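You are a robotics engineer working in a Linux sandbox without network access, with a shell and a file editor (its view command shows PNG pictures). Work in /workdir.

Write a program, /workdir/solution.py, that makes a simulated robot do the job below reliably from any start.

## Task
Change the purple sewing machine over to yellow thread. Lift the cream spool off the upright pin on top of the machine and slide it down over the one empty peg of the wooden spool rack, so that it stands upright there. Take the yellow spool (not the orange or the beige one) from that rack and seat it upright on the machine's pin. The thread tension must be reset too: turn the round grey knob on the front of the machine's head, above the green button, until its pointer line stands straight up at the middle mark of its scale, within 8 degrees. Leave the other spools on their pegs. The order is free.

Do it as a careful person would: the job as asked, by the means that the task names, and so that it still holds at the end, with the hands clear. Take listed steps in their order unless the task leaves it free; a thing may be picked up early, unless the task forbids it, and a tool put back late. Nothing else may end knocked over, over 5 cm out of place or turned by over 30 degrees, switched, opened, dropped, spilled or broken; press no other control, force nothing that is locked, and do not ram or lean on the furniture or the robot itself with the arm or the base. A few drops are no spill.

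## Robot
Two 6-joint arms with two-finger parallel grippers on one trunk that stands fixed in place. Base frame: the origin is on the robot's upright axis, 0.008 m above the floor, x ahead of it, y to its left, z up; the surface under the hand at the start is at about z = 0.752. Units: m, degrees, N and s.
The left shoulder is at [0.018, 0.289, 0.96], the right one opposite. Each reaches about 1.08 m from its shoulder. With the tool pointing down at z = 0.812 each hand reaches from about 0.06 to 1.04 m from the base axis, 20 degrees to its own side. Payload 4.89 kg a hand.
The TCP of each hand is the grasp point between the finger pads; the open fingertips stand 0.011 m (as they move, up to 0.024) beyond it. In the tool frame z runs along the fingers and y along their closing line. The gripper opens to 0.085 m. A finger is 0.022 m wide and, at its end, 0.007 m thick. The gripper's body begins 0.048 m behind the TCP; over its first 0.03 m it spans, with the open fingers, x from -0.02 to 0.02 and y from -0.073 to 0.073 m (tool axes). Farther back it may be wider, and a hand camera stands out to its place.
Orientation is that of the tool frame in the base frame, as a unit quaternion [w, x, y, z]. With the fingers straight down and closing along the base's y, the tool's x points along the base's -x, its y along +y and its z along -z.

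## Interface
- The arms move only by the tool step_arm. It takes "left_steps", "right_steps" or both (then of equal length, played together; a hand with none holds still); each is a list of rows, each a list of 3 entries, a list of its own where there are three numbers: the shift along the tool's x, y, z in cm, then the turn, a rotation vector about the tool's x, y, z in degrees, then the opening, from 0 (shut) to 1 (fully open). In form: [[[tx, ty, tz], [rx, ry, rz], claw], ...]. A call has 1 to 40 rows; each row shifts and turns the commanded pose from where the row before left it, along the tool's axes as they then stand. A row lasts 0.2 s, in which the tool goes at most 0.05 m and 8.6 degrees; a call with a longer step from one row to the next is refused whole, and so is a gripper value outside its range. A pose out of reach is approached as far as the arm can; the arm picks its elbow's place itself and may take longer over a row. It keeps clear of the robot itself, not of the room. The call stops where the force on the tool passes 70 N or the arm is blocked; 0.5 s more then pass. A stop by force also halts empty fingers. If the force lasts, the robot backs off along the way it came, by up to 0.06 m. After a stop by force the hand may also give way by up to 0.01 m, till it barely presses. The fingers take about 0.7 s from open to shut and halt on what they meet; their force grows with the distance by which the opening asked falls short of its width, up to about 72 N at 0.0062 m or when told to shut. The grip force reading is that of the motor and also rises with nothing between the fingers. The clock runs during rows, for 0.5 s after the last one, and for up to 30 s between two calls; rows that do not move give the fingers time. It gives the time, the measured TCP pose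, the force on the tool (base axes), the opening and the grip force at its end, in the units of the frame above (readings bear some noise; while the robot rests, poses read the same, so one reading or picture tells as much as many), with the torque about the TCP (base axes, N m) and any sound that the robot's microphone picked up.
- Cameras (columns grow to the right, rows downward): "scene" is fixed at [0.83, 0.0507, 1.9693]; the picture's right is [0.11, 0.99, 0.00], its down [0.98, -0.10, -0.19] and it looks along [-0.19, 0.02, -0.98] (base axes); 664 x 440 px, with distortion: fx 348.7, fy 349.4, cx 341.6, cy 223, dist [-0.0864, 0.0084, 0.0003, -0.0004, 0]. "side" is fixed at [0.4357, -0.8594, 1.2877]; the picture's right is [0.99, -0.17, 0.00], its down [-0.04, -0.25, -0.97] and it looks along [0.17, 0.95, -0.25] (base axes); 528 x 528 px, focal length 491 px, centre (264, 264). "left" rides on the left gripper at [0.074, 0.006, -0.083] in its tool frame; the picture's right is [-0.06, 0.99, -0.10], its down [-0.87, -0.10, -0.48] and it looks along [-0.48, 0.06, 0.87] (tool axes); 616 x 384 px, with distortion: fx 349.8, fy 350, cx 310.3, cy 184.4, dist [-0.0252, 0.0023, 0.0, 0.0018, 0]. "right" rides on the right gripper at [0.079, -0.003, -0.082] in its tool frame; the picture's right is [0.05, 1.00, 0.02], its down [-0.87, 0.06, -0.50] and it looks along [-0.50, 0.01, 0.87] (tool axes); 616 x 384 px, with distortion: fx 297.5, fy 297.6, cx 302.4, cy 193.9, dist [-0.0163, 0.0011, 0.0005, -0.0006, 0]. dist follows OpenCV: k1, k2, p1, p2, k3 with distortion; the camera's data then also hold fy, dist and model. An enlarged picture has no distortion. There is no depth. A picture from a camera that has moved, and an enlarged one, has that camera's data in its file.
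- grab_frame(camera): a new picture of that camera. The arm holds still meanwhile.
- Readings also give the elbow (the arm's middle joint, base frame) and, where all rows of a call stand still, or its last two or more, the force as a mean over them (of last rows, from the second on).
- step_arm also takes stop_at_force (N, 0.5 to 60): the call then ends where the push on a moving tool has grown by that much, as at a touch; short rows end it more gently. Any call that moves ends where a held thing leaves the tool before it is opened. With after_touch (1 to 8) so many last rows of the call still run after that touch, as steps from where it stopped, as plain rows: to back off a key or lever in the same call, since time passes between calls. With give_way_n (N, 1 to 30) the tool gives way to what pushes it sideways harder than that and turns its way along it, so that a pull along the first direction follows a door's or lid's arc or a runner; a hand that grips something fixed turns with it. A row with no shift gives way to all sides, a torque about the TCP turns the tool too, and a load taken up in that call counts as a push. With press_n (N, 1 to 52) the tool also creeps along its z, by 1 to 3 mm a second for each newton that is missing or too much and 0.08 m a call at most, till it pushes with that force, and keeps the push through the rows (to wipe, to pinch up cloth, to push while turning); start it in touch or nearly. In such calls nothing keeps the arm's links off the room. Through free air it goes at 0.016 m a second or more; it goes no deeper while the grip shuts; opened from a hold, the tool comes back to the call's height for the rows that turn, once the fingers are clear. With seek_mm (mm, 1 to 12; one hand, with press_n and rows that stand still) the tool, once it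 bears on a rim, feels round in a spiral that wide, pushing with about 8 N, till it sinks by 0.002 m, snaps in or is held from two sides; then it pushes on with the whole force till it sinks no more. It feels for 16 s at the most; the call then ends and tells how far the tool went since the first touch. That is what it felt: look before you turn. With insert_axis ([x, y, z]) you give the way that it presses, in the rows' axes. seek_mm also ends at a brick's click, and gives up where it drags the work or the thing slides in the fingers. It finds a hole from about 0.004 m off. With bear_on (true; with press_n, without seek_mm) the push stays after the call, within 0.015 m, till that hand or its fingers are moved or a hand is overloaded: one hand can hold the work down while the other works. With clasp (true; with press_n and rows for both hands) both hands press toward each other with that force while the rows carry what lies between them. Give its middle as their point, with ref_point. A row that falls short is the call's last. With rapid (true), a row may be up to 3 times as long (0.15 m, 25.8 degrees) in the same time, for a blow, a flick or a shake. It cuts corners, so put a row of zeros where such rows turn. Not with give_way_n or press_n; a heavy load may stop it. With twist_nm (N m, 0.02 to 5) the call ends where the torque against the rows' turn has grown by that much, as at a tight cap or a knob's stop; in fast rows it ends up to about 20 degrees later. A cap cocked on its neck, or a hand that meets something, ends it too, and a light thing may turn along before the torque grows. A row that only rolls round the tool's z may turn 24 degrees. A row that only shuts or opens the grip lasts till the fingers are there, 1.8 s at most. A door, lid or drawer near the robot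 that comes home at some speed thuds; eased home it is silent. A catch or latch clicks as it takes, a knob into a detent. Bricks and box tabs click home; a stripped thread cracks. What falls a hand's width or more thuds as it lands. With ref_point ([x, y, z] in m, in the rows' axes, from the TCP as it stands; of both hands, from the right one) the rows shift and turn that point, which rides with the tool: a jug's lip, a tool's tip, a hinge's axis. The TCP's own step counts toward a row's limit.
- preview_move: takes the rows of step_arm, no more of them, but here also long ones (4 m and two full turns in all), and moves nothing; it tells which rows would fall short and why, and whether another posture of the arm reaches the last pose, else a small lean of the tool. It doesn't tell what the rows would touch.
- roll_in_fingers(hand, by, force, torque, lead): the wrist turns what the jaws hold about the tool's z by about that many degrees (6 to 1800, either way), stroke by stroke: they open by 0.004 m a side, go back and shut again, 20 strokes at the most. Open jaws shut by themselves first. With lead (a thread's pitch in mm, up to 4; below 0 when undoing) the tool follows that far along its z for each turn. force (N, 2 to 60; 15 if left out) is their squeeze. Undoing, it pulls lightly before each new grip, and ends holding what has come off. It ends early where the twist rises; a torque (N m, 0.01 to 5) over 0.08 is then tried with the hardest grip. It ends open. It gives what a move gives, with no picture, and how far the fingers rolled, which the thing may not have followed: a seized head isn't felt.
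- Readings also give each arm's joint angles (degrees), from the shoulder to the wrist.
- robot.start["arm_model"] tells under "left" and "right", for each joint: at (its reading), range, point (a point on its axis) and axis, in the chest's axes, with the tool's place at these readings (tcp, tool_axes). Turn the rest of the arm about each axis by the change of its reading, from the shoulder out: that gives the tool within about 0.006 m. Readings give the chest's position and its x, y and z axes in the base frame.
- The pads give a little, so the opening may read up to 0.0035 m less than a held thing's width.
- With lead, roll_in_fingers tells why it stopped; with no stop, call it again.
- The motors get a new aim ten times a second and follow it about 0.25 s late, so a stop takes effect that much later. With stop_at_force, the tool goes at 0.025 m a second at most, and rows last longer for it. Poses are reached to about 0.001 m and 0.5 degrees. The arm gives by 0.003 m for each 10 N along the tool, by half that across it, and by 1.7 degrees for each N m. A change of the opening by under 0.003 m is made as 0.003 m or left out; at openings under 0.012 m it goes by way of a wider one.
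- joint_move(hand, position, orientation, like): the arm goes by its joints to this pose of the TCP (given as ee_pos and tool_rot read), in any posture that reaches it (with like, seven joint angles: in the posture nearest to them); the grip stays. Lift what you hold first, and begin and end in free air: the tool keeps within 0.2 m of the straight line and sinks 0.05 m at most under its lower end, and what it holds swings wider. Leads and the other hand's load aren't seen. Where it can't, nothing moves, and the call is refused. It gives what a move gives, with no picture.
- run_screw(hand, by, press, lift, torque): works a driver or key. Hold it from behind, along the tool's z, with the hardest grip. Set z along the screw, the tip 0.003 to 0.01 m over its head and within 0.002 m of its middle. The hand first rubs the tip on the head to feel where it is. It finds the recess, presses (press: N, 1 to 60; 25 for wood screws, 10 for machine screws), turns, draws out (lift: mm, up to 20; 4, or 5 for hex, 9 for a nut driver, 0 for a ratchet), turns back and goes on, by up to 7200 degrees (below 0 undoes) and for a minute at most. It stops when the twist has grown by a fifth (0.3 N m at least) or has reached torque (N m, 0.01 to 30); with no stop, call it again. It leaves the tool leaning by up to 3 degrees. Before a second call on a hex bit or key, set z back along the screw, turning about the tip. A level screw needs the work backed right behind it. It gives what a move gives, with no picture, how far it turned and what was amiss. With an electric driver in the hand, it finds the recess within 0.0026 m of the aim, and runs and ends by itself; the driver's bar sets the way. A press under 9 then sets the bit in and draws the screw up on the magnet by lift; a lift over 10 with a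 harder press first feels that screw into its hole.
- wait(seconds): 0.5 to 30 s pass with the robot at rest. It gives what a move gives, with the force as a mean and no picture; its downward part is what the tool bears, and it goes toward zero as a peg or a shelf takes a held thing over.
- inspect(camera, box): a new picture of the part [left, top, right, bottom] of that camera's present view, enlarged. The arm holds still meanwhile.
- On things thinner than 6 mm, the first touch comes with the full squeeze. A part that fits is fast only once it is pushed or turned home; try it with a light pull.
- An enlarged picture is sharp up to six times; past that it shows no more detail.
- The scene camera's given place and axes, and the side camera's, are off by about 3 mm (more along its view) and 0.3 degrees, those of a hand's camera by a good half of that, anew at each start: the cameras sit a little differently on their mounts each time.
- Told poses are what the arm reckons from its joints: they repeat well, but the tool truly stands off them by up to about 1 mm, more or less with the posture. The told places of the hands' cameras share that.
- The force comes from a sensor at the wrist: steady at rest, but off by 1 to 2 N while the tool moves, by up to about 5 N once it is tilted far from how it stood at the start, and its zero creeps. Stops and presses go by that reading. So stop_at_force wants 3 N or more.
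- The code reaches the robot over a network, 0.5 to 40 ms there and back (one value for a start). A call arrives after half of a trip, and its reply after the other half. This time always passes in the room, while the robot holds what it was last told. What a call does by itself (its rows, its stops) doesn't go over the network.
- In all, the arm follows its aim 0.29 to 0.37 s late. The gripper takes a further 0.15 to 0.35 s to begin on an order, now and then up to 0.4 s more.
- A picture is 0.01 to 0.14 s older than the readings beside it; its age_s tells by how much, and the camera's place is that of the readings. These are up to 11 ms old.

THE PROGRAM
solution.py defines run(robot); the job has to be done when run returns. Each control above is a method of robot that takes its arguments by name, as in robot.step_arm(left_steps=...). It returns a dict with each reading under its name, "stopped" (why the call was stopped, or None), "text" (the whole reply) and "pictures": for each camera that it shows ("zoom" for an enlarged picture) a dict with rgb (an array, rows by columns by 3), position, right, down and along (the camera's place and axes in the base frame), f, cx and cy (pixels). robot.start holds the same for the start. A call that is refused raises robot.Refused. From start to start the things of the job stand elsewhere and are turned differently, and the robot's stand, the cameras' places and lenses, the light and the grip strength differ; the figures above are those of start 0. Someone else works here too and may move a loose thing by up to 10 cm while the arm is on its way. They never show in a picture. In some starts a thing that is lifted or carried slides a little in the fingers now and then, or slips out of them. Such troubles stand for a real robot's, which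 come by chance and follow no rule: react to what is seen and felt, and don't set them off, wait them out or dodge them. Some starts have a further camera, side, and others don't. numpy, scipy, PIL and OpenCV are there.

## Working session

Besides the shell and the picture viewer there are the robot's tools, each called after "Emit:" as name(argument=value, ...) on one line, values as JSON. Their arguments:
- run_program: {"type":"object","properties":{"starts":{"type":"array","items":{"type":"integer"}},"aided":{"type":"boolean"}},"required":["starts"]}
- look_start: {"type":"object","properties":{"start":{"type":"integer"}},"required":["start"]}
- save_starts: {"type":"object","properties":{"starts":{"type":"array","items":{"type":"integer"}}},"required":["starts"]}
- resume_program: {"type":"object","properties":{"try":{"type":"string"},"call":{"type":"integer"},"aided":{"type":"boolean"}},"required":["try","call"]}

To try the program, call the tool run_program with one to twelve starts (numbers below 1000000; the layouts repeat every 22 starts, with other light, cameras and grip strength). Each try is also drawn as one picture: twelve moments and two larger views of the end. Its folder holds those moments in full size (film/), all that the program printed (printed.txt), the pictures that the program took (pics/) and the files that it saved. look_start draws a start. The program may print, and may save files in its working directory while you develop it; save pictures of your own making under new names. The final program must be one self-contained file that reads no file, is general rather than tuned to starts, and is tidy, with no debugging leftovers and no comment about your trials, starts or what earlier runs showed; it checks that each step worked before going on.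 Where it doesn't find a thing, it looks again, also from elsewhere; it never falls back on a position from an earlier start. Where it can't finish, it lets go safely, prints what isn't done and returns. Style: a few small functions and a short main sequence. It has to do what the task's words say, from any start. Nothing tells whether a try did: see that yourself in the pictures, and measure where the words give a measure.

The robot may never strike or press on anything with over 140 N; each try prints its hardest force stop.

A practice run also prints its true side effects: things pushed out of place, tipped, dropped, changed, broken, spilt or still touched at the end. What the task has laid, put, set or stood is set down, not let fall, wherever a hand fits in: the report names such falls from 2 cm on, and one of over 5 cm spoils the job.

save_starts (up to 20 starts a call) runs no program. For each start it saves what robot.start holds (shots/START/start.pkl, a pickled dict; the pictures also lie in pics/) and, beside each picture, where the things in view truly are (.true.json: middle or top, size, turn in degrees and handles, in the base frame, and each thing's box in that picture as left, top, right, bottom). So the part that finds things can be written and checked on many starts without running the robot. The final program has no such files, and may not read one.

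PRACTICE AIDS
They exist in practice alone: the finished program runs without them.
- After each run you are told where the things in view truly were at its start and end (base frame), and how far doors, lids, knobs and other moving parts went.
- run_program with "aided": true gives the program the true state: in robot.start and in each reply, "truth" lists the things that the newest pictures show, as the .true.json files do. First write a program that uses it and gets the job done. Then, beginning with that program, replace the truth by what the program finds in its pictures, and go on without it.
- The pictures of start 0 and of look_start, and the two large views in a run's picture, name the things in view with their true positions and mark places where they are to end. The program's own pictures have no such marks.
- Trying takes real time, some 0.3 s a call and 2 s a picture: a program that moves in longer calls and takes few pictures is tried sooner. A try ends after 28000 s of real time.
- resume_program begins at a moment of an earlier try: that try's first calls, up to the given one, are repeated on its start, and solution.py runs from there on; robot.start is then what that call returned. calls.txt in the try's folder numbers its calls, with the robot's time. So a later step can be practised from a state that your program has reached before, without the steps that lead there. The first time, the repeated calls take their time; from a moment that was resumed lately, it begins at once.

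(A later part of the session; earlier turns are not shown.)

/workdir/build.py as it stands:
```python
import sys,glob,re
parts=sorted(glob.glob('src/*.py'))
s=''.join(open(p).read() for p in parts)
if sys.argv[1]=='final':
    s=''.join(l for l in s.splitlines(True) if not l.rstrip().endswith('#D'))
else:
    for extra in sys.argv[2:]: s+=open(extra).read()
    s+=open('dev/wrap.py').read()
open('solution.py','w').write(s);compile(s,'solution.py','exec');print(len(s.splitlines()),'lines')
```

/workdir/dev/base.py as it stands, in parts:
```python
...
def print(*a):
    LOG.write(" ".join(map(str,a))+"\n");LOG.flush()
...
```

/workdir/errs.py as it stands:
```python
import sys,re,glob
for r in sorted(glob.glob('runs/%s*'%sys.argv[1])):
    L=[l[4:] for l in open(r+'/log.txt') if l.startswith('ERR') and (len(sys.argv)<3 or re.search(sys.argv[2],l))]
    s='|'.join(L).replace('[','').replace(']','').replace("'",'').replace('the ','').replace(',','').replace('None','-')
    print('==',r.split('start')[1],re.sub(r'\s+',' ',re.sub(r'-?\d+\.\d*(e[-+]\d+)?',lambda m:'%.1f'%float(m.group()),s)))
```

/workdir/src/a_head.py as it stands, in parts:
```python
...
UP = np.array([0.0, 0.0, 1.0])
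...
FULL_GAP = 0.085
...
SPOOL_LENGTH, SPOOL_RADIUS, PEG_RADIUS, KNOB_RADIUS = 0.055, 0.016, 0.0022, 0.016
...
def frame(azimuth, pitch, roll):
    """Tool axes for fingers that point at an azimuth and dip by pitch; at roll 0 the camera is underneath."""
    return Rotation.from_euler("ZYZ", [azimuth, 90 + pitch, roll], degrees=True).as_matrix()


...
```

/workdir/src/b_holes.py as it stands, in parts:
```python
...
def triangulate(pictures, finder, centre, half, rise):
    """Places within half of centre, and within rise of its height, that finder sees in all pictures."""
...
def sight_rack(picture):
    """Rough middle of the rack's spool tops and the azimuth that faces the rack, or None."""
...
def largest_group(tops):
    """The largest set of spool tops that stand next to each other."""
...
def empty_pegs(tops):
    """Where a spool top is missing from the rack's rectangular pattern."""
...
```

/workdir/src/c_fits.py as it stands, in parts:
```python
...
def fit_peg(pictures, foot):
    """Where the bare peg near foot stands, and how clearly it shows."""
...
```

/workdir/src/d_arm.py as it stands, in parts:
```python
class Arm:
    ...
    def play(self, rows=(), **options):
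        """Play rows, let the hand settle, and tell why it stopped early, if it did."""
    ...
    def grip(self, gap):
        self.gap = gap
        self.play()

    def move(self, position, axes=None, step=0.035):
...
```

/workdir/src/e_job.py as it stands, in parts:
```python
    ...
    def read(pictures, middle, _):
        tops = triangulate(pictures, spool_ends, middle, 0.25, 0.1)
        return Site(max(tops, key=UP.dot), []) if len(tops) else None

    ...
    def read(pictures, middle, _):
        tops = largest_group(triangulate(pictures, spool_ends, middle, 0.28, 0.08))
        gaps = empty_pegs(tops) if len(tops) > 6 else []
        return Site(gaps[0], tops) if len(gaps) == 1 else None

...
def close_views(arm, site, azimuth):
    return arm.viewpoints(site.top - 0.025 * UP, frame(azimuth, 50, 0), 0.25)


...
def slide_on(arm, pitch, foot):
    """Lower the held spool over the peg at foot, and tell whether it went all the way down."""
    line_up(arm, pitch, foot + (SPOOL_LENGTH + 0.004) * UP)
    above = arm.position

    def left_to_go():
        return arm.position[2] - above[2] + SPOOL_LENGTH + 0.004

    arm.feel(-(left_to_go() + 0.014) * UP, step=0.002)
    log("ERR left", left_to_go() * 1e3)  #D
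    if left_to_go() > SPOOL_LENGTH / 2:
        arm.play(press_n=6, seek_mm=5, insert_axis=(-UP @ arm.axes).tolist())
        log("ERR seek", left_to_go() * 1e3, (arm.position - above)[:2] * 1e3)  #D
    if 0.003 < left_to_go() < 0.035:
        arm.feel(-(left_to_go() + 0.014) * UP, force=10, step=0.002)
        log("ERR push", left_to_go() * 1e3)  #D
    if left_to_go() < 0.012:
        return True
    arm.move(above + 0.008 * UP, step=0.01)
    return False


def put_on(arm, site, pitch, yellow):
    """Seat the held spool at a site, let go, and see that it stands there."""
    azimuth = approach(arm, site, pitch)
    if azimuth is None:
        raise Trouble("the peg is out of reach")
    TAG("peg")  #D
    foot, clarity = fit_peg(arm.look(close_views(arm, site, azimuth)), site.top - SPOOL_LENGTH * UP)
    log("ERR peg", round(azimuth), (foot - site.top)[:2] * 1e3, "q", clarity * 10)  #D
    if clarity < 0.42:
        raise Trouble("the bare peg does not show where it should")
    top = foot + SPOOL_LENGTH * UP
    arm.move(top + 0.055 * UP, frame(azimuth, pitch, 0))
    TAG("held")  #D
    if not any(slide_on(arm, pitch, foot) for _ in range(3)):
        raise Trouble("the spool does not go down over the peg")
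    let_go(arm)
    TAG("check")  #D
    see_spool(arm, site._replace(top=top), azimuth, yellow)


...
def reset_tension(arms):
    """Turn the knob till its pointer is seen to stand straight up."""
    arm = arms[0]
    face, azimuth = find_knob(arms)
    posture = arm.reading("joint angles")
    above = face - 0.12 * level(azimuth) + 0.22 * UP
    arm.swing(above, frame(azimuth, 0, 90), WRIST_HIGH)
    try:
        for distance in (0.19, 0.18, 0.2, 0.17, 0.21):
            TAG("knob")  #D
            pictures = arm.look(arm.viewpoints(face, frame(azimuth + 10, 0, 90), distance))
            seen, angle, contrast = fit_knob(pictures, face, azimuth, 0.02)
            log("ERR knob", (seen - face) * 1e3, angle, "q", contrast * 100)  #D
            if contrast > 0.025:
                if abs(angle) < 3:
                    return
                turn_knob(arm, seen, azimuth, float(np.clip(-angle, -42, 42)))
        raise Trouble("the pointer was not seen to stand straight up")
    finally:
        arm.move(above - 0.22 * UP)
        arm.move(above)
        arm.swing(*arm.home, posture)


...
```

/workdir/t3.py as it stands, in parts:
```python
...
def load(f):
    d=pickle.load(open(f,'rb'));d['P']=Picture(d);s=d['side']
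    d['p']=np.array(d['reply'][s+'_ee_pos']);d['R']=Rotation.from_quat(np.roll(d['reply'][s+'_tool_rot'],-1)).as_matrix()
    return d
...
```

```bash
cd /workdir && cat > t10.py <<'E'
from t5 import *
for r in sorted(glob.glob('runs/009*')+glob.glob('runs/010*')):
    S=[load(f)['P'] for f in sorted(glob.glob(f'{r}/p*_rack_*.pkl')+glob.glob(f'{r}/p*_theemptypeg_*.pkl'))[:3]]
    c=sight_rack(S[1])[0];tops=largest_group(triangulate(S,spool_ends,c,0.28,0.08));top=empty_pegs(tops)[0]
    D=[load(f) for f in sorted(glob.glob(f'{r}/p*_peg_left.pkl'))[:3]];pictures=[d['P'] for d in D];R=D[0]['R'];B=np.array([np.cross(R[:,1],UP),R[:,1],UP]);t0=time.time()
    seen = [t for pair in itertools.combinations(pictures, 2) for t in triangulate(pair, spool_ends, top, 0.14, 0.04)]
    shifts = [t - other for t in seen for other in tops if norm(t - other) < 0.01]
    new=top+np.median(shifts,axis=0);t1=time.time()-t0
    f,q=fit_peg(pictures,new-0.055*UP)
    print(r[-4:],len(seen),len(shifts),B@(new-top)*1e3,'peg-new',(B@(f-new))[:2]*1e3,'%.2f %.1f'%(q,t1))
E
python t10.py
```

```text
rt22 0 0 [nan nan nan] peg-new [nan nan] 0.00 0.3
rt23 1 1 [-0.6 -5.5  3.3] peg-new [0. 1.] 0.58 0.3
rt25 2 2 [1.3 3.6 2.2] peg-new [0.9 0. ] 0.62 0.3
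rt26 5 5 [-0.2  1.3  0. ] peg-new [-1.2  0.1] 0.67 0.3
rt27 1 1 [ 2.5 -2.9  1.6] peg-new [-4.   1.1] 0.60 0.3
rt28 5 5 [ 1.7 -0.7 -0.5] peg-new [-0.7  0.5] 0.64 0.3
rt31 7 7 [ 0.5 -3.2  0.4] peg-new [-0.4  0.1] 0.56 0.3
rt32 3 3 [ 2.1 -2.1 -0.1] peg-new [-1.5 -0.4] 0.64 0.3
1023 5 5 [ 4.8 -0.4  0.4] peg-new [-1.3  0.5] 0.51 0.3
1024 6 6 [1.2 1.7 1.2] peg-new [ 0.4 -0.6] 0.40 0.3
1025 2 2 [1.7 4.7 0.9] peg-new [ 0.5 -0.6] 0.49 0.3
numpy/_core/fromnumeric.py:3860: RuntimeWarning: Mean of empty slice.
  return _methods._mean(a, axis=axis, dtype=dtype,
numpy/_core/_methods.py:144: RuntimeWarning: invalid value encountered in scalar divide
  ret = ret.dtype.type(ret / rcount)
```

```bash
cd /workdir && python - <<'E'
s=open('src/e_job.py').read()
s=s.replace("frame(azimuth, 50, 0), 0.25)","frame(azimuth, 55, 0), 0.24)").replace("clarity < 0.42","clarity < 0.33")
s=s.replace("if left_to_go() < 0.012:","if -0.009 < left_to_go() < 0.012:")
s=s.replace("frame(azimuth + 10, 0, 90)","frame(azimuth + 10, 17, 90)")
open('src/e_job.py','w').write(s)
s=open('src/d_arm.py').read()
s=s.replace('''        self.gap = gap
        self.play()
''','''        """Open the fingers at once, or shut them little by little so that they do not strike."""
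        stages, self.gap = np.arange(self.gap, max(gap, 1.5 * SPOOL_RADIUS), -0.0032), gap
        self.play([[0, 0, 0], [0, 0, 0], stage / FULL_GAP] for stage in stages.tolist())
''')
open('src/d_arm.py','w').write(s)
E
python build.py dev
```

```text
711 lines
```

Emit:
run_program(starts=[1026,1027,1028,1029,1030,1031,1032,1033])

```text
start 1026: the program ran to its end; ended at 288 s after 201 calls; force stops 0; side effects: none; picture: runs/011_start1026/film.png
truly, at the start (base frame, m): cream thread spool middle [0.867, 0.043, 1.038], turned -84.0 degrees; free rack peg top [0.373, 0.012, 0.776], turned -80.0 degrees; yellow thread spool middle [0.498, -0.32, 0.834], turned 174.0 degrees; spool pin top [0.867, 0.043, 1.01], turned -84.0 degrees; tension dial middle [0.79, 0.244, 0.952], turned to -38.0 degrees (shut -40.0, open 40.0); teal thread spool middle [0.44, 0.023, 0.834], turned 179.0 degrees
truly, at the end (base frame, m): cream thread spool middle [0.372, 0.012, 0.804], turned -61.0 degrees; free rack peg top [0.373, 0.012, 0.776], turned -80.0 degrees; yellow thread spool middle [0.868, 0.043, 1.038], turned 91.0 degrees; spool pin top [0.867, 0.043, 1.01], turned -84.0 degrees; tension dial middle [0.79, 0.244, 0.952], turned to 26.3 degrees (shut -40.0, open 40.0); spent reel middle [0.634, -0.53, 0.787], turned -124.0 degrees; marker cap middle [0.523, 0.686, 0.769], turned -76.0 degrees; scrap bowl middle [0.638, -0.518, 0.788], turned -124.0 degrees; spent reel middle [0.645, -0.507, 0.787], turned -124.0 degrees; fabric marker middle [0.576, 0.7, 0.769], turned -76.0 degrees
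truly, parts that move: tension dial turns from -40 (shut) to 40 (open) degrees: -38 at the start, -38 to 26.7 on the way, 26.3 at the end; speed control slides from -32 (shut) to 32 (open) mm: 0 at the start, 0 to 0 on the way, 0 at the end; needle button slides from 0 (shut) to 3 (open) mm: -0 at the start, -0 to -0 on the way, -0 at the end; winder spindle turns from 0 (shut) to 360 (open) degrees: 0 at the start, 0 to 0 on the way, 0 at the end; bobbin winder lever turns from 0 (shut) to 35 (open) degrees: 0 at the start, 0 to 0 on the way, 0 at the end; thread take-up slides from -2 (shut) to 36 (open) mm: -0 at the start, -0 to -0 on the way, -0 at the end; hand wheel turns from 0 (shut) to 360 (open) degrees: 0 at the start, 0 to 0 on the way, 0 at the end; needle light button slides from 0 (shut) to 3 (open) mm: -0 at the start, -0 to -0 on the way, -0 at the end
Not done: resetting the tension; the pointer was not seen to stand straight up.

start 1027: the program ran to its end; ended at 219 s after 191 calls; force stops 0; side effects: none; picture: runs/011_start1027/film.png
truly, at the start (base frame, m): cream thread spool middle [0.918, -0.002, 1.042], turned -91.0 degrees; free rack peg top [0.365, 0.194, 0.78], turned -91.0 degrees; yellow thread spool middle [0.429, -0.155, 0.838], turned -72.0 degrees; spool pin top [0.918, -0.002, 1.014], turned -91.0 degrees; tension dial middle [0.865, 0.206, 0.956], turned to -38.0 degrees (shut -40.0, open 40.0)
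truly, at the end (base frame, m): cream thread spool middle [0.365, 0.194, 0.808], turned -52.0 degrees; free rack peg top [0.365, 0.194, 0.78], turned -91.0 degrees; yellow thread spool middle [0.918, -0.002, 1.042], turned -148.0 degrees; spool pin top [0.918, -0.002, 1.014], turned -91.0 degrees; tension dial middle [0.865, 0.206, 0.956], turned to -1.3 degrees (shut -40.0, open 40.0); spent reel middle [0.615, -0.454, 0.79], turned -43.0 degrees; scrap bowl middle [0.602, -0.448, 0.792], turned -43.0 degrees; spent reel middle [0.591, -0.438, 0.79], turned -43.0 degrees; marker cap middle [0.651, 0.677, 0.773], turned -83.0 degrees
truly, parts that move: tension dial turns from -40 (shut) to 40 (open) degrees: -38 at the start, -38 to -1.3 on the way, -1.3 at the end; speed control slides from -32 (shut) to 32 (open) mm: 0 at the start, 0 to 0 on the way, 0 at the end; needle button slides from 0 (shut) to 3 (open) mm: -0 at the start, -0 to -0 on the way, -0 at the end; winder spindle turns from 0 (shut) to 360 (open) degrees: 0 at the start, 0 to 0 on the way, 0 at the end; bobbin winder lever turns from 0 (shut) to 35 (open) degrees: 0 at the start, 0 to 0 on the way, 0 at the end; thread take-up slides from -2 (shut) to 36 (open) mm: -0 at the start, -0 to -0 on the way, -0 at the end; reset button slides from 0 (shut) to 3 (open) mm: -0 at the start, -0 to -0 on the way, -0 at the end; hand wheel turns from 0 (shut) to 360 (open) degrees: 0 at the start, 0 to 0 on the way, 0 at the end

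start 1028: the program ran to its end; ended at 233 s after 171 calls; force stops 0; side effects: none; picture: runs/011_start1028/film.png
truly, at the start (base frame, m): cream thread spool middle [0.852, 0.044, 1.024], turned -89.0 degrees; free rack peg top [0.374, 0.034, 0.762], turned -91.0 degrees; yellow thread spool middle [0.435, -0.315, 0.82], turned 150.0 degrees; spool pin top [0.852, 0.044, 0.996], turned -89.0 degrees; tension dial middle [0.793, 0.25, 0.938], turned to -38.0 degrees (shut -40.0, open 40.0)
truly, at the end (base frame, m): cream thread spool middle [0.374, 0.035, 0.79], turned -75.0 degrees; free rack peg top [0.374, 0.034, 0.762], turned -91.0 degrees; yellow thread spool middle [0.851, 0.044, 1.024], turned 88.0 degrees; spool pin top [0.852, 0.044, 0.996], turned -89.0 degrees; tension dial middle [0.793, 0.25, 0.938], turned to -0.8 degrees (shut -40.0, open 40.0); marker cap middle [0.565, 0.714, 0.755], turned -81.0 degrees; spent reel middle [0.638, -0.476, 0.773], turned -64.0 degrees; scrap bowl middle [0.628, -0.466, 0.776], turned -64.0 degrees; spent reel middle [0.622, -0.453, 0.773], turned -64.0 degrees
truly, parts that move: tension dial turns from -40 (shut) to 40 (open) degrees: -38 at the start, -38 to -0.8 on the way, -0.8 at the end; speed control slides from -32 (shut) to 32 (open) mm: 0 at the start, 0 to 0 on the way, 0 at the end; needle button slides from 0 (shut) to 3 (open) mm: -0 at the start, -0 to -0 on the way, -0 at the end; winder spindle turns from 0 (shut) to 360 (open) degrees: 0 at the start, 0 to 0 on the way, 0 at the end; thread take-up slides from -2 (shut) to 36 (open) mm: -0 at the start, -0 to -0 on the way, -0 at the end; bobbin winder lever turns from 0 (shut) to 35 (open) degrees: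 0 at the start, 0 to 0 on the way, 0 at the end; hand wheel turns from 0 (shut) to 360 (open) degrees: 0 at the start, 0 to 0 on the way, 0 at the end; reset button slides from 0 (shut) to 3 (open) mm: -0 at the start, -0 to -0 on the way, -0 at the end

start 1029: the program ran to its end; ended at 212 s after 183 calls; force stops 0; side effects: none; picture: runs/011_start1029/film.png
truly, at the start (base frame, m): cream thread spool middle [0.971, -0.132, 1.04], turned -91.0 degrees; free rack peg top [0.521, 0.008, 0.779], turned -104.0 degrees; yellow thread spool middle [0.504, -0.346, 0.836], turned -10.0 degrees; spool pin top [0.971, -0.132, 1.013], turned -91.0 degrees; tension dial middle [0.917, 0.076, 0.955], turned to -38.0 degrees (shut -40.0, open 40.0)
truly, at the end (base frame, m): cream thread spool middle [0.522, 0.009, 0.806], turned -115.0 degrees; free rack peg top [0.521, 0.009, 0.779], turned -104.0 degrees; yellow thread spool middle [0.97, -0.132, 1.04], turned -85.0 degrees; spool pin top [0.971, -0.132, 1.013], turned -91.0 degrees; tension dial middle [0.917, 0.076, 0.955], turned to -0.5 degrees (shut -40.0, open 40.0); scrap bowl middle [0.742, -0.61, 0.793], turned -108.0 degrees; spent reel middle [0.742, -0.623, 0.79], turned -108.0 degrees
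truly, parts that move: tension dial turns from -40 (shut) to 40 (open) degrees: -38 at the start, -38 to -0.5 on the way, -0.5 at the end; speed control slides from -32 (shut) to 32 (open) mm: 0 at the start, 0 to 0 on the way, 0 at the end; needle button slides from 0 (shut) to 3 (open) mm: -0 at the start, -0 to -0 on the way, -0 at the end; winder spindle turns from 0 (shut) to 360 (open) degrees: 0 at the start, 0 to 0 on the way, 0 at the end; bobbin winder lever turns from 0 (shut) to 35 (open) degrees: 0 at the start, 0 to 0 on the way, 0 at the end; thread take-up slides from -2 (shut) to 36 (open) mm: -0 at the start, -0 to -0 on the way, -0 at the end; reset button slides from 0 (shut) to 3 (open) mm: -0 at the start, -0 to -0 on the way, -0 at the end; hand wheel turns from 0 (shut) to 360 (open) degrees: 0 at the start, 0 to 0 on the way, 0 at the end

start 1030: the program ran to its end; ended at 210 s after 180 calls; force stops 0; side effects: none; picture: runs/011_start1030/film.png
truly, at the start (base frame, m): cream thread spool middle [0.984, -0.033, 1.024], turned -87.0 degrees; free rack peg top [0.514, -0.022, 0.763], turned -96.0 degrees; yellow thread spool middle [0.546, -0.375, 0.82], turned 79.0 degrees; spool pin top [0.984, -0.033, 0.997], turned -87.0 degrees; tension dial middle [0.918, 0.172, 0.939], turned to -38.0 degrees (shut -40.0, open 40.0)
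truly, at the end (base frame, m): cream thread spool middle [0.513, -0.022, 0.79], turned -127.0 degrees; free rack peg top [0.514, -0.022, 0.763], turned -96.0 degrees; yellow thread spool middle [0.983, -0.033, 1.024], turned 11.0 degrees; spool pin top [0.984, -0.033, 0.997], turned -87.0 degrees; tension dial middle [0.918, 0.172, 0.939], turned to 0.1 degrees (shut -40.0, open 40.0)
truly, parts that move: tension dial turns from -40 (shut) to 40 (open) degrees: -38 at the start, -38 to 0.1 on the way, 0.1 at the end; speed control slides from -32 (shut) to 32 (open) mm: 0 at the start, 0 to 0 on the way, 0 at the end; needle button slides from 0 (shut) to 3 (open) mm: -0 at the start, -0 to -0 on the way, -0 at the end; winder spindle turns from 0 (shut) to 360 (open) degrees: 0 at the start, 0 to 0 on the way, 0 at the end; bobbin winder lever turns from 0 (shut) to 35 (open) degrees: 0 at the start, 0 to 0 on the way, 0 at the end; thread take-up slides from -2 (shut) to 36 (open) mm: -0 at the start, -0 to -0 on the way, -0 at the end; hand wheel turns from 0 (shut) to 360 (open) degrees: 0 at the start, 0 to 0 on the way, 0 at the end; reset button slides from 0 (shut) to 3 (open) mm: -0 at the start, -0 to -0 on the way, -0 at the end

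start 1031: the program ran to its end; ended at 218 s after 168 calls; force stops 0; side effects: none; picture: runs/011_start1031/film.png
truly, at the start (base frame, m): cream thread spool middle [0.966, -0.001, 1.029], turned -89.0 degrees; free rack peg top [0.433, 0.009, 0.768], turned -78.0 degrees; yellow thread spool middle [0.572, -0.317, 0.825], turned 29.0 degrees; spool pin top [0.966, -0.001, 1.002], turned -89.0 degrees; tension dial middle [0.904, 0.205, 0.944], turned to -38.0 degrees (shut -40.0, open 40.0)
truly, at the end (base frame, m): cream thread spool middle [0.432, 0.009, 0.795], turned -58.0 degrees; free rack peg top [0.432, 0.009, 0.768], turned -78.0 degrees; yellow thread spool middle [0.965, -0.001, 1.029], turned -50.0 degrees; spool pin top [0.966, -0.001, 1.002], turned -89.0 degrees; tension dial middle [0.904, 0.205, 0.944], turned to -0.1 degrees (shut -40.0, open 40.0); marker cap middle [0.67, 0.666, 0.76], turned -81.0 degrees
truly, parts that move: tension dial turns from -40 (shut) to 40 (open) degrees: -38 at the start, -38 to -0.1 on the way, -0.1 at the end; speed control slides from -32 (shut) to 32 (open) mm: 0 at the start, 0 to 0 on the way, 0 at the end; needle button slides from 0 (shut) to 3 (open) mm: -0 at the start, -0 to -0 on the way, -0 at the end; winder spindle turns from 0 (shut) to 360 (open) degrees: 0 at the start, 0 to 0 on the way, 0 at the end; bobbin winder lever turns from 0 (shut) to 35 (open) degrees: 0 at the start, 0 to 0 on the way, 0 at the end; thread take-up slides from -2 (shut) to 36 (open) mm: -0 at the start, -0 to -0 on the way, -0 at the end; reset button slides from 0 (shut) to 3 (open) mm: -0 at the start, -0 to -0 on the way, -0 at the end; hand wheel turns from 0 (shut) to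 360 (open) degrees: 0 at the start, 0 to 0 on the way, 0 at the end

start 1032: the program ran to its end; ended at 217 s after 173 calls; force stops 0; side effects: none; picture: runs/011_start1032/film.png
truly, at the start (base frame, m): cream thread spool middle [0.988, -0.044, 1.034], turned -91.0 degrees; free rack peg top [0.451, 0.153, 0.772], turned -94.0 degrees; yellow thread spool middle [0.494, -0.199, 0.83], turned -65.0 degrees; spool pin top [0.988, -0.044, 1.006], turned -91.0 degrees; tension dial middle [0.936, 0.164, 0.948], turned to -38.0 degrees (shut -40.0, open 40.0); orange thread spool middle [0.498, -0.141, 0.83], turned -10.0 degrees; red thread spool middle [0.502, -0.083, 0.83], turned -47.0 degrees; pink thread spool middle [0.506, -0.025, 0.83], turned -84.0 degrees; brown thread spool middle [0.43, -0.136, 0.8], turned 91.0 degrees; green thread spool middle [0.426, -0.194, 0.8], turned 128.0 degrees; beige thread spool middle [0.434, -0.078, 0.8], turned 54.0 degrees; purple thread spool middle [0.511, 0.033, 0.83], turned -121.0 degrees; black thread spool middle [0.439, -0.02, 0.8], turned 17.0 degrees; teal thread spool middle [0.519, 0.148, 0.83], turned 165.0 degrees
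truly, at the end (base frame, m): cream thread spool middle [0.452, 0.152, 0.8], turned -122.0 degrees; free rack peg top [0.452, 0.153, 0.772], turned -94.0 degrees; yellow thread spool middle [0.987, -0.044, 1.034], turned -143.0 degrees; spool pin top [0.988, -0.044, 1.006], turned -91.0 degrees; tension dial middle [0.936, 0.164, 0.948], turned to -0.8 degrees (shut -40.0, open 40.0); spent reel middle [0.687, -0.608, 0.783], turned -133.0 degrees; scrap bowl middle [0.694, -0.595, 0.788], turned -133.0 degrees; spent reel middle [0.704, -0.585, 0.783], turned -133.0 degrees
truly, parts that move: tension dial turns from -40 (shut) to 40 (open) degrees: -38 at the start, -38 to -0.8 on the way, -0.8 at the end; needle button slides from 0 (shut) to 3 (open) mm: -0 at the start, -0 to -0 on the way, -0 at the end; speed control slides from -32 (shut) to 32 (open) mm: 0 at the start, 0 to 0 on the way, 0 at the end; thread take-up slides from -2 (shut) to 36 (open) mm: -0 at the start, -0 to -0 on the way, -0 at the end; winder spindle turns from 0 (shut) to 360 (open) degrees: 0 at the start, 0 to 0 on the way, 0 at the end; start-stop button slides from 0 (shut) to 3 (open) mm: -0 at the start, -0 to -0 on the way, -0 at the end; bobbin winder lever turns from 0 (shut) to 35 (open) degrees: 0 at the start, 0 to 0 on the way, 0 at the end; reset button slides from 0 (shut) to 3 (open) mm: -0 at the start, -0 to -0 on the way, -0 at the end

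start 1033: the program ran to its end; ended at 217 s after 210 calls; force stops 0; side effects: none; picture: runs/011_start1033/film.png
truly, at the start (base frame, m): cream thread spool middle [0.896, 0.128, 1.039], turned -85.0 degrees; free rack peg top [0.336, 0.266, 0.778], turned -78.0 degrees; yellow thread spool middle [0.473, -0.061, 0.835], turned -163.0 degrees; spool pin top [0.896, 0.128, 1.012], turned -85.0 degrees; tension dial middle [0.819, 0.329, 0.954], turned to -38.0 degrees (shut -40.0, open 40.0); orange thread spool middle [0.461, -0.004, 0.835], turned 6.0 degrees; red thread spool middle [0.45, 0.053, 0.835], turned -31.0 degrees; pink thread spool middle [0.438, 0.11, 0.835], turned -68.0 degrees; brown thread spool middle [0.395, -0.018, 0.805], turned 107.0 degrees; green thread spool middle [0.407, -0.074, 0.805], turned 144.0 degrees
truly, at the end (base frame, m): cream thread spool middle [0.336, 0.267, 0.805], turned -3.0 degrees; free rack peg top [0.336, 0.266, 0.778], turned -78.0 degrees; yellow thread spool middle [0.895, 0.128, 1.039], turned 103.0 degrees; spool pin top [0.896, 0.128, 1.012], turned -85.0 degrees; tension dial middle [0.819, 0.329, 0.954], turned to -0.6 degrees (shut -40.0, open 40.0); marker cap middle [0.552, 0.771, 0.77], turned -77.0 degrees
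truly, parts that move: tension dial turns from -40 (shut) to 40 (open) degrees: -38 at the start, -38 to -0.6 on the way, -0.6 at the end; speed control slides from -32 (shut) to 32 (open) mm: 0 at the start, 0 to 0 on the way, 0 at the end; needle button slides from 0 (shut) to 3 (open) mm: -0 at the start, -0 to -0 on the way, -0 at the end; winder spindle turns from 0 (shut) to 360 (open) degrees: 0 at the start, 0 to 0 on the way, 0 at the end; bobbin winder lever turns from 0 (shut) to 35 (open) degrees: 0 at the start, 0 to 0 on the way, 0 at the end; thread take-up slides from -2 (shut) to 36 (open) mm: -0 at the start, -0 to -0 on the way, -0 at the end; hand wheel turns from 0 (shut) to 360 (open) degrees: 0 at the start, 0 to 0 on the way, 0 at the end; reset button slides from 0 (shut) to 3 (open) mm: -0 at the start, -0 to -0 on the way, -0 at the end
```

```bash
cd /workdir && python errs.py 011 '^ERR (peg|hand|left|seek|push|knob|TRO|NOT|survey.*None)'
```

```text
== 1026 hand 0.5 -0.1 1.7 tilt 1.3 q 5.8 |peg 6 5.2 1.6 q 5.0 |hand 0.1 0.4 1.4 tilt -0.2 q 5.4 |left -2.1 |hand 0.1 0.1 -0.8 tilt -2.4 q 5.4 |peg 22 1.0 0.4 q 7.6 |hand 0.7 -1.5 -1.8 tilt -0.0 q 5.9 |left 30.9 |seek -2.1 2.8 -0.1 |knob -1.8 -4.2 -0.7 -38.5 q 7.4 |knob -1.1 -4.2 -1.0 27.4 q 8.4 |knob -1.3 -4.2 -0.9 26.7 q 7.2 |knob -0.7 -4.4 -0.9 25.8 q 8.6 |knob -1.1 -4.3 -0.8 25.6 q 6.8 |NOT DONE pointer was not seen to stand straight up 
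== 1027 hand 0.3 -0.1 1.1 tilt 1.7 q 5.4 |peg 15 0.9 -0.3 q 3.9 |hand -0.8 1.9 1.3 tilt -1.0 q 4.7 |left 12.2 |push 11.8 |hand 1.5 -1.0 0.3 tilt 2.4 q 5.2 |peg 18 0.5 0.5 q 6.6 |hand 1.6 -2.0 0.5 tilt -0.8 q 5.6 |left 50.0 |seek -0.0 2.8 -0.4 |knob -0.7 -3.2 3.4 -37.1 q 6.9 |knob -0.6 -3.4 3.7 -1.0 q 7.8 
== 1028 hand -1.3 -0.0 -0.6 tilt -0.3 q 6.0 |peg -7 4.3 4.3 q 5.9 |hand -3.4 1.4 0.1 tilt 1.2 q 5.2 |left -0.4 |hand 2.3 0.3 -0.7 tilt -4.3 q 5.4 |peg 22 0.6 -0.5 q 7.5 |hand 4.0 -0.5 -0.8 tilt 2.8 q 5.1 |left 49.6 |seek -0.2 0.2 1.6 |knob 4.1 -2.2 1.2 -38.6 q 8.8 |knob 3.9 -1.9 1.3 -2.1 q 10.0 
== 1029 hand -0.5 -0.5 -0.7 tilt 0.0 q 6.6 |peg -14 2.3 -0.5 q 4.4 |hand -0.6 -1.4 -0.8 tilt -0.0 q 5.9 |left 37.7 |seek -2.2 -2.6 0.5 |hand 0.3 -0.4 0.1 tilt 0.7 q 5.3 |peg 10 -1.4 -1.2 q 7.7 |hand -0.8 -1.5 0.5 tilt -0.8 q 6.3 |left -0.3 |knob -0.5 -1.9 1.8 -38.9 q 8.0 |knob -0.6 -1.8 1.8 -1.4 q 8.2 
== 1030 hand -0.4 0.4 -0.6 tilt 0.7 q 6.4 |peg -16 -1.4 1.1 q 6.2 |hand -0.9 -1.3 -1.3 tilt 3.2 q 6.3 |left -0.3 |hand 0.2 1.1 -0.8 tilt 1.6 q 6.1 |peg 15 -0.1 0.4 q 7.5 |hand 0.2 -1.3 -1.4 tilt 0.1 q 6.6 |left 7.4 |push 0.1 |knob -0.4 -3.5 5.2 -38.2 q 8.2 |knob 0.6 -3.7 4.8 2.1 q 8.2 
== 1031 hand 1.2 0.5 0.0 tilt 1.9 q 6.1 |peg 10 1.2 2.7 q 4.5 |hand -2.8 0.1 2.1 tilt -2.5 q 5.4 |left -0.4 |hand -0.1 0.4 -0.3 tilt 0.1 q 5.7 |peg 17 -0.0 -0.4 q 7.5 |hand -6.2 -2.0 2.5 tilt -3.5 q 6.2 |left 0.7 |knob 1.1 -0.6 2.8 -38.4 q 8.3 |knob 1.1 -0.7 2.9 -0.5 q 9.1 
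== 1032 hand 1.2 0.3 -0.5 tilt 1.4 q 6.1 |peg -14 2.5 -0.6 q 4.1 |hand -4.6 -0.7 2.0 tilt -2.6 q 5.7 |left 43.7 |seek 3.7 -1.1 0.7 |push 3.7 |hand 1.2 0.3 0.8 tilt -0.4 q 5.6 |peg 14 -0.3 1.6 q 6.9 |hand -1.8 -1.2 -0.9 tilt -1.9 q 6.0 |left 49.6 |seek -1.2 2.0 0.8 |knob -1.0 -2.1 1.7 -37.5 q 7.2 |knob -0.8 -2.2 1.8 0.2 q 7.4 
== 1033 hand 1.4 0.3 0.9 tilt 1.0 q 5.9 |peg 56 -1.6 -0.2 q 6.2 |hand 1.7 1.2 0.4 tilt -1.7 q 5.5 |left 41.7 |seek 11.7 1.4 3.2 |push 11.0 |hand 1.9 0.2 -0.0 tilt -0.7 q 5.3 |peg -11 -0.1 0.6 q 6.9 |hand 2.5 1.0 -0.7 tilt 1.9 q 5.8 |left -0.0 |knob -1.3 0.0 3.2 -38.3 q 7.0 |knob 1.3 -0.2 3.3 -2.5 q 6.8 
```

```bash
cd /workdir && ls && wc -l src/*.py && cat src/a_head.py src/d_arm.py
```

```text
build.py
dev
errs.py
kin.py
mont.py
my
pics
runs
shots
show.py
solution.py
src
start0
summ.py
t1.py
t10.py
t2.py
t3.py
t4.py
t5.py
t6.py
t7.py
t8.py
t9.py
   79 src/a_head.py
  116 src/b_holes.py
   79 src/c_fits.py
  104 src/d_arm.py
  281 src/e_job.py
  659 total
"""Change the sewing machine over to yellow thread and reset its tension knob."""
import itertools
from collections import namedtuple

import cv2
import numpy as np
from numpy.linalg import norm
from scipy import ndimage
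from scipy.optimize import differential_evolution
from scipy.sparse.csgraph import connected_components
from scipy.spatial.transform import Rotation

UP = np.array([0.0, 0.0, 1.0])
RACK_AREA = np.array([0.45, 0.0, 0.84])
MACHINE_AREA = np.array([0.9, 0.0, 1.05])
TRAVEL_HEIGHT = 1.08
WRIST_HIGH = [10, 20, 0, 100, 30, -90, -90]
FULL_GAP = 0.085
GRASP_DEPTH = 0.015
SPOOL_LENGTH, SPOOL_RADIUS, PEG_RADIUS, KNOB_RADIUS = 0.055, 0.016, 0.0022, 0.016

Site = namedtuple("Site", "top neighbours")


class Trouble(Exception):
    """A step did not work."""


def unit(v):
    return v / norm(v, axis=-1, keepdims=True)


def level(azimuth):
    """Horizontal unit vector(s) at an azimuth in degrees."""
    a = np.radians(azimuth)
    return np.stack([np.cos(a), np.sin(a), np.zeros_like(a)], axis=-1)


def bearing(v):
    return np.degrees(np.arctan2(v[1], v[0]))


def frame(azimuth, pitch, roll):
    """Tool axes for fingers that point at an azimuth and dip by pitch; at roll 0 the camera is underneath."""
    return Rotation.from_euler("ZYZ", [azimuth, 90 + pitch, roll], degrees=True).as_matrix()


def grid(centre, across, along, half, cell):
    """Square grid of points in a plane."""
    steps = np.arange(-round(half / cell), round(half / cell) + 1) * cell
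    return centre + steps[None, :, None] * across + steps[:, None, None] * along


class Picture:
    """A picture with its camera."""

    def __init__(self, data):
        self.rgb = np.asarray(data["rgb"], np.float32)
        self.eye = np.array(data["position"], float)
        self.axes = np.array([data["right"], data["down"], data["along"]], float)
        self.focal = np.array([data["f"], data.get("fy", data["f"])])
        self.middle = np.array([data["cx"], data["cy"]])
        self.dist = data.get("dist", np.zeros(5))

    def project(self, points):
        x, y, z = np.moveaxis((points - self.eye) @ self.axes.T, -1, 0)
        x, y = (np.clip(v / np.maximum(z, 1e-3), -1.5, 1.5) for v in (x, y))
        k1, k2, p1, p2, k3 = self.dist
        r = x * x + y * y
        bent = [x * k + 2 * p1 * x * y + p2 * (r + 2 * x * x), y * k + 2 * p2 * x * y + p1 * (r + 2 * y * y)]
        return np.stack(bent, axis=-1) * self.focal + self.middle

    def colours(self, points):
        """Logarithm of the colour seen at each point; NaN outside the picture."""
        uv = (self.project(points) - 0.5).astype(np.float32)
        seen = cv2.remap(self.rgb, uv.reshape(-1, uv.shape[-2], 2), None, cv2.INTER_LINEAR, borderValue=(np.nan,) * 3)
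        return np.log(seen.reshape(points.shape) + 10)



class Arm:
    """One arm, with its gripper and its camera."""

    def __init__(self, robot, side):
        self.robot, self.side, self.reply, self.gap = robot, side, robot.start, FULL_GAP
        outward = 1 if side == "left" else -1
        self.shoulder = np.array([0.03, 0.29 * outward, 0.96])
        self.home = np.array([0.52, 0.6 * outward, 1.18]), frame(0, 70, 0)
        picture = self.picture()
        self.camera_place = (picture.eye - self.position) @ self.axes
        self.camera_axes = picture.axes @ self.axes

    def reading(self, name):
        return self.reply[f"{self.side}_{name}"]

    @property
    def position(self):
        return np.array(self.reading("ee_pos"))

    @property
    def axes(self):
        return Rotation.from_quat(self.reading("tool_rot"), scalar_first=True).as_matrix()

    @property
    def loaded(self):
        return self.gap == 0 and self.reading("finger_gap") > SPOOL_RADIUS

    def rows(self, poses, step):
        """Rows that lead in straight lines through the poses."""
        rows, position, axes = [], self.position, self.axes
        for goal, goal_axes in poses:
            shift, turn = goal - position, Rotation.from_matrix(axes.T @ goal_axes).as_rotvec()
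            count = int(max(norm(shift), 0.25 * norm(turn)) / step) + 1
            shift, turn, position = shift / count, turn / count, goal
            for _ in range(count):
                rows.append([(100 * shift @ axes).tolist(), np.degrees(turn).tolist(), self.gap / FULL_GAP])
                axes = axes @ Rotation.from_rotvec(turn).as_matrix()
        return rows

    def play(self, rows=(), **options):
        """Play rows, let the hand settle, and tell why it stopped early, if it did."""
        rows = list(rows) + 2 * [[[0, 0, 0], [0, 0, 0], self.gap / FULL_GAP]]
        for first in range(0, len(rows), 40):
            self.reply = self.robot.step_arm(**{f"{self.side}_steps": rows[first:first + 40]}, **options)
            if self.reply["stopped"]:
                break
        return self.reply["stopped"]

    def grip(self, gap):
        """Open the fingers at once, or shut them little by little so that they do not strike."""
        stages, self.gap = np.arange(self.gap, max(gap, 1.5 * SPOOL_RADIUS), -0.0032), gap
        self.play([[0, 0, 0], [0, 0, 0], stage / FULL_GAP] for stage in stages.tolist())

    def move(self, position, axes=None, step=0.035):
        """Move in a straight line, and make sure of arriving."""
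        axes = self.axes if axes is None else axes
        stopped = self.play(self.rows([(position, axes)], step))
        if stopped or norm(self.position - position) > 0.01 or norm(self.axes - axes) > 0.15:
            raise Trouble(f"the {self.side} hand did not arrive ({stopped or 'out of reach'})")

    def feel(self, shift, force=4, step=0.004):
        """Move slowly by shift, and tell whether a touch ended the move."""
        return bool(self.play(self.rows([(self.position + shift, self.axes)], step), stop_at_force=force))

    def swing(self, position, axes, posture):
        """Move by the joints, into the posture nearest to the given one."""
        turn = Rotation.from_matrix(axes).as_quat(scalar_first=True).tolist()
        self.reply = self.robot.joint_move(hand=self.side, position=position.tolist(), orientation=turn, like=posture)

    def route(self, pose):
        """Poses that lead up, across over everything on the table, and down to pose."""
        ends = (self.position, self.axes), pose
        return [(np.append(at[:2], TRAVEL_HEIGHT), axes) for at, axes in ends if at[2] < TRAVEL_HEIGHT - 0.01] + [pose]

    def reaches(self, first, *others):
        rows = self.rows(self.route(first) + list(others), 0.1)
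        return "every row is in reach" in self.robot.preview_move(**{f"{self.side}_steps": rows})["text"]

    def travel(self, *pose):
        for waypoint in self.route(pose):
            self.move(*waypoint)

    def park(self):
        if norm(self.position - self.home[0]) > 0.02:
            self.travel(*self.home)

    def picture(self):
        return Picture(self.robot.grab_frame(camera=self.side)["pictures"][self.side])

    def viewpoints(self, target, axes, distance):
        """Three poses side by side from which the camera sees target clear of the fingers."""
        rays = np.array([[-0.24, -0.2, 1], [0, -0.28, 1], [0.24, -0.2, 1]]) @ self.camera_axes
        return [(target - axes @ (self.camera_place + distance * ray), axes) for ray in rays]

    def look(self, viewpoints):
        pictures = []
        for pose in viewpoints:
            (self.move if norm(pose[0] - self.position) < 0.2 else self.travel)(*pose)
            if not self.loaded and self.gap < FULL_GAP:
                self.grip(FULL_GAP)
            pictures.append(self.picture())
        return pictures
```

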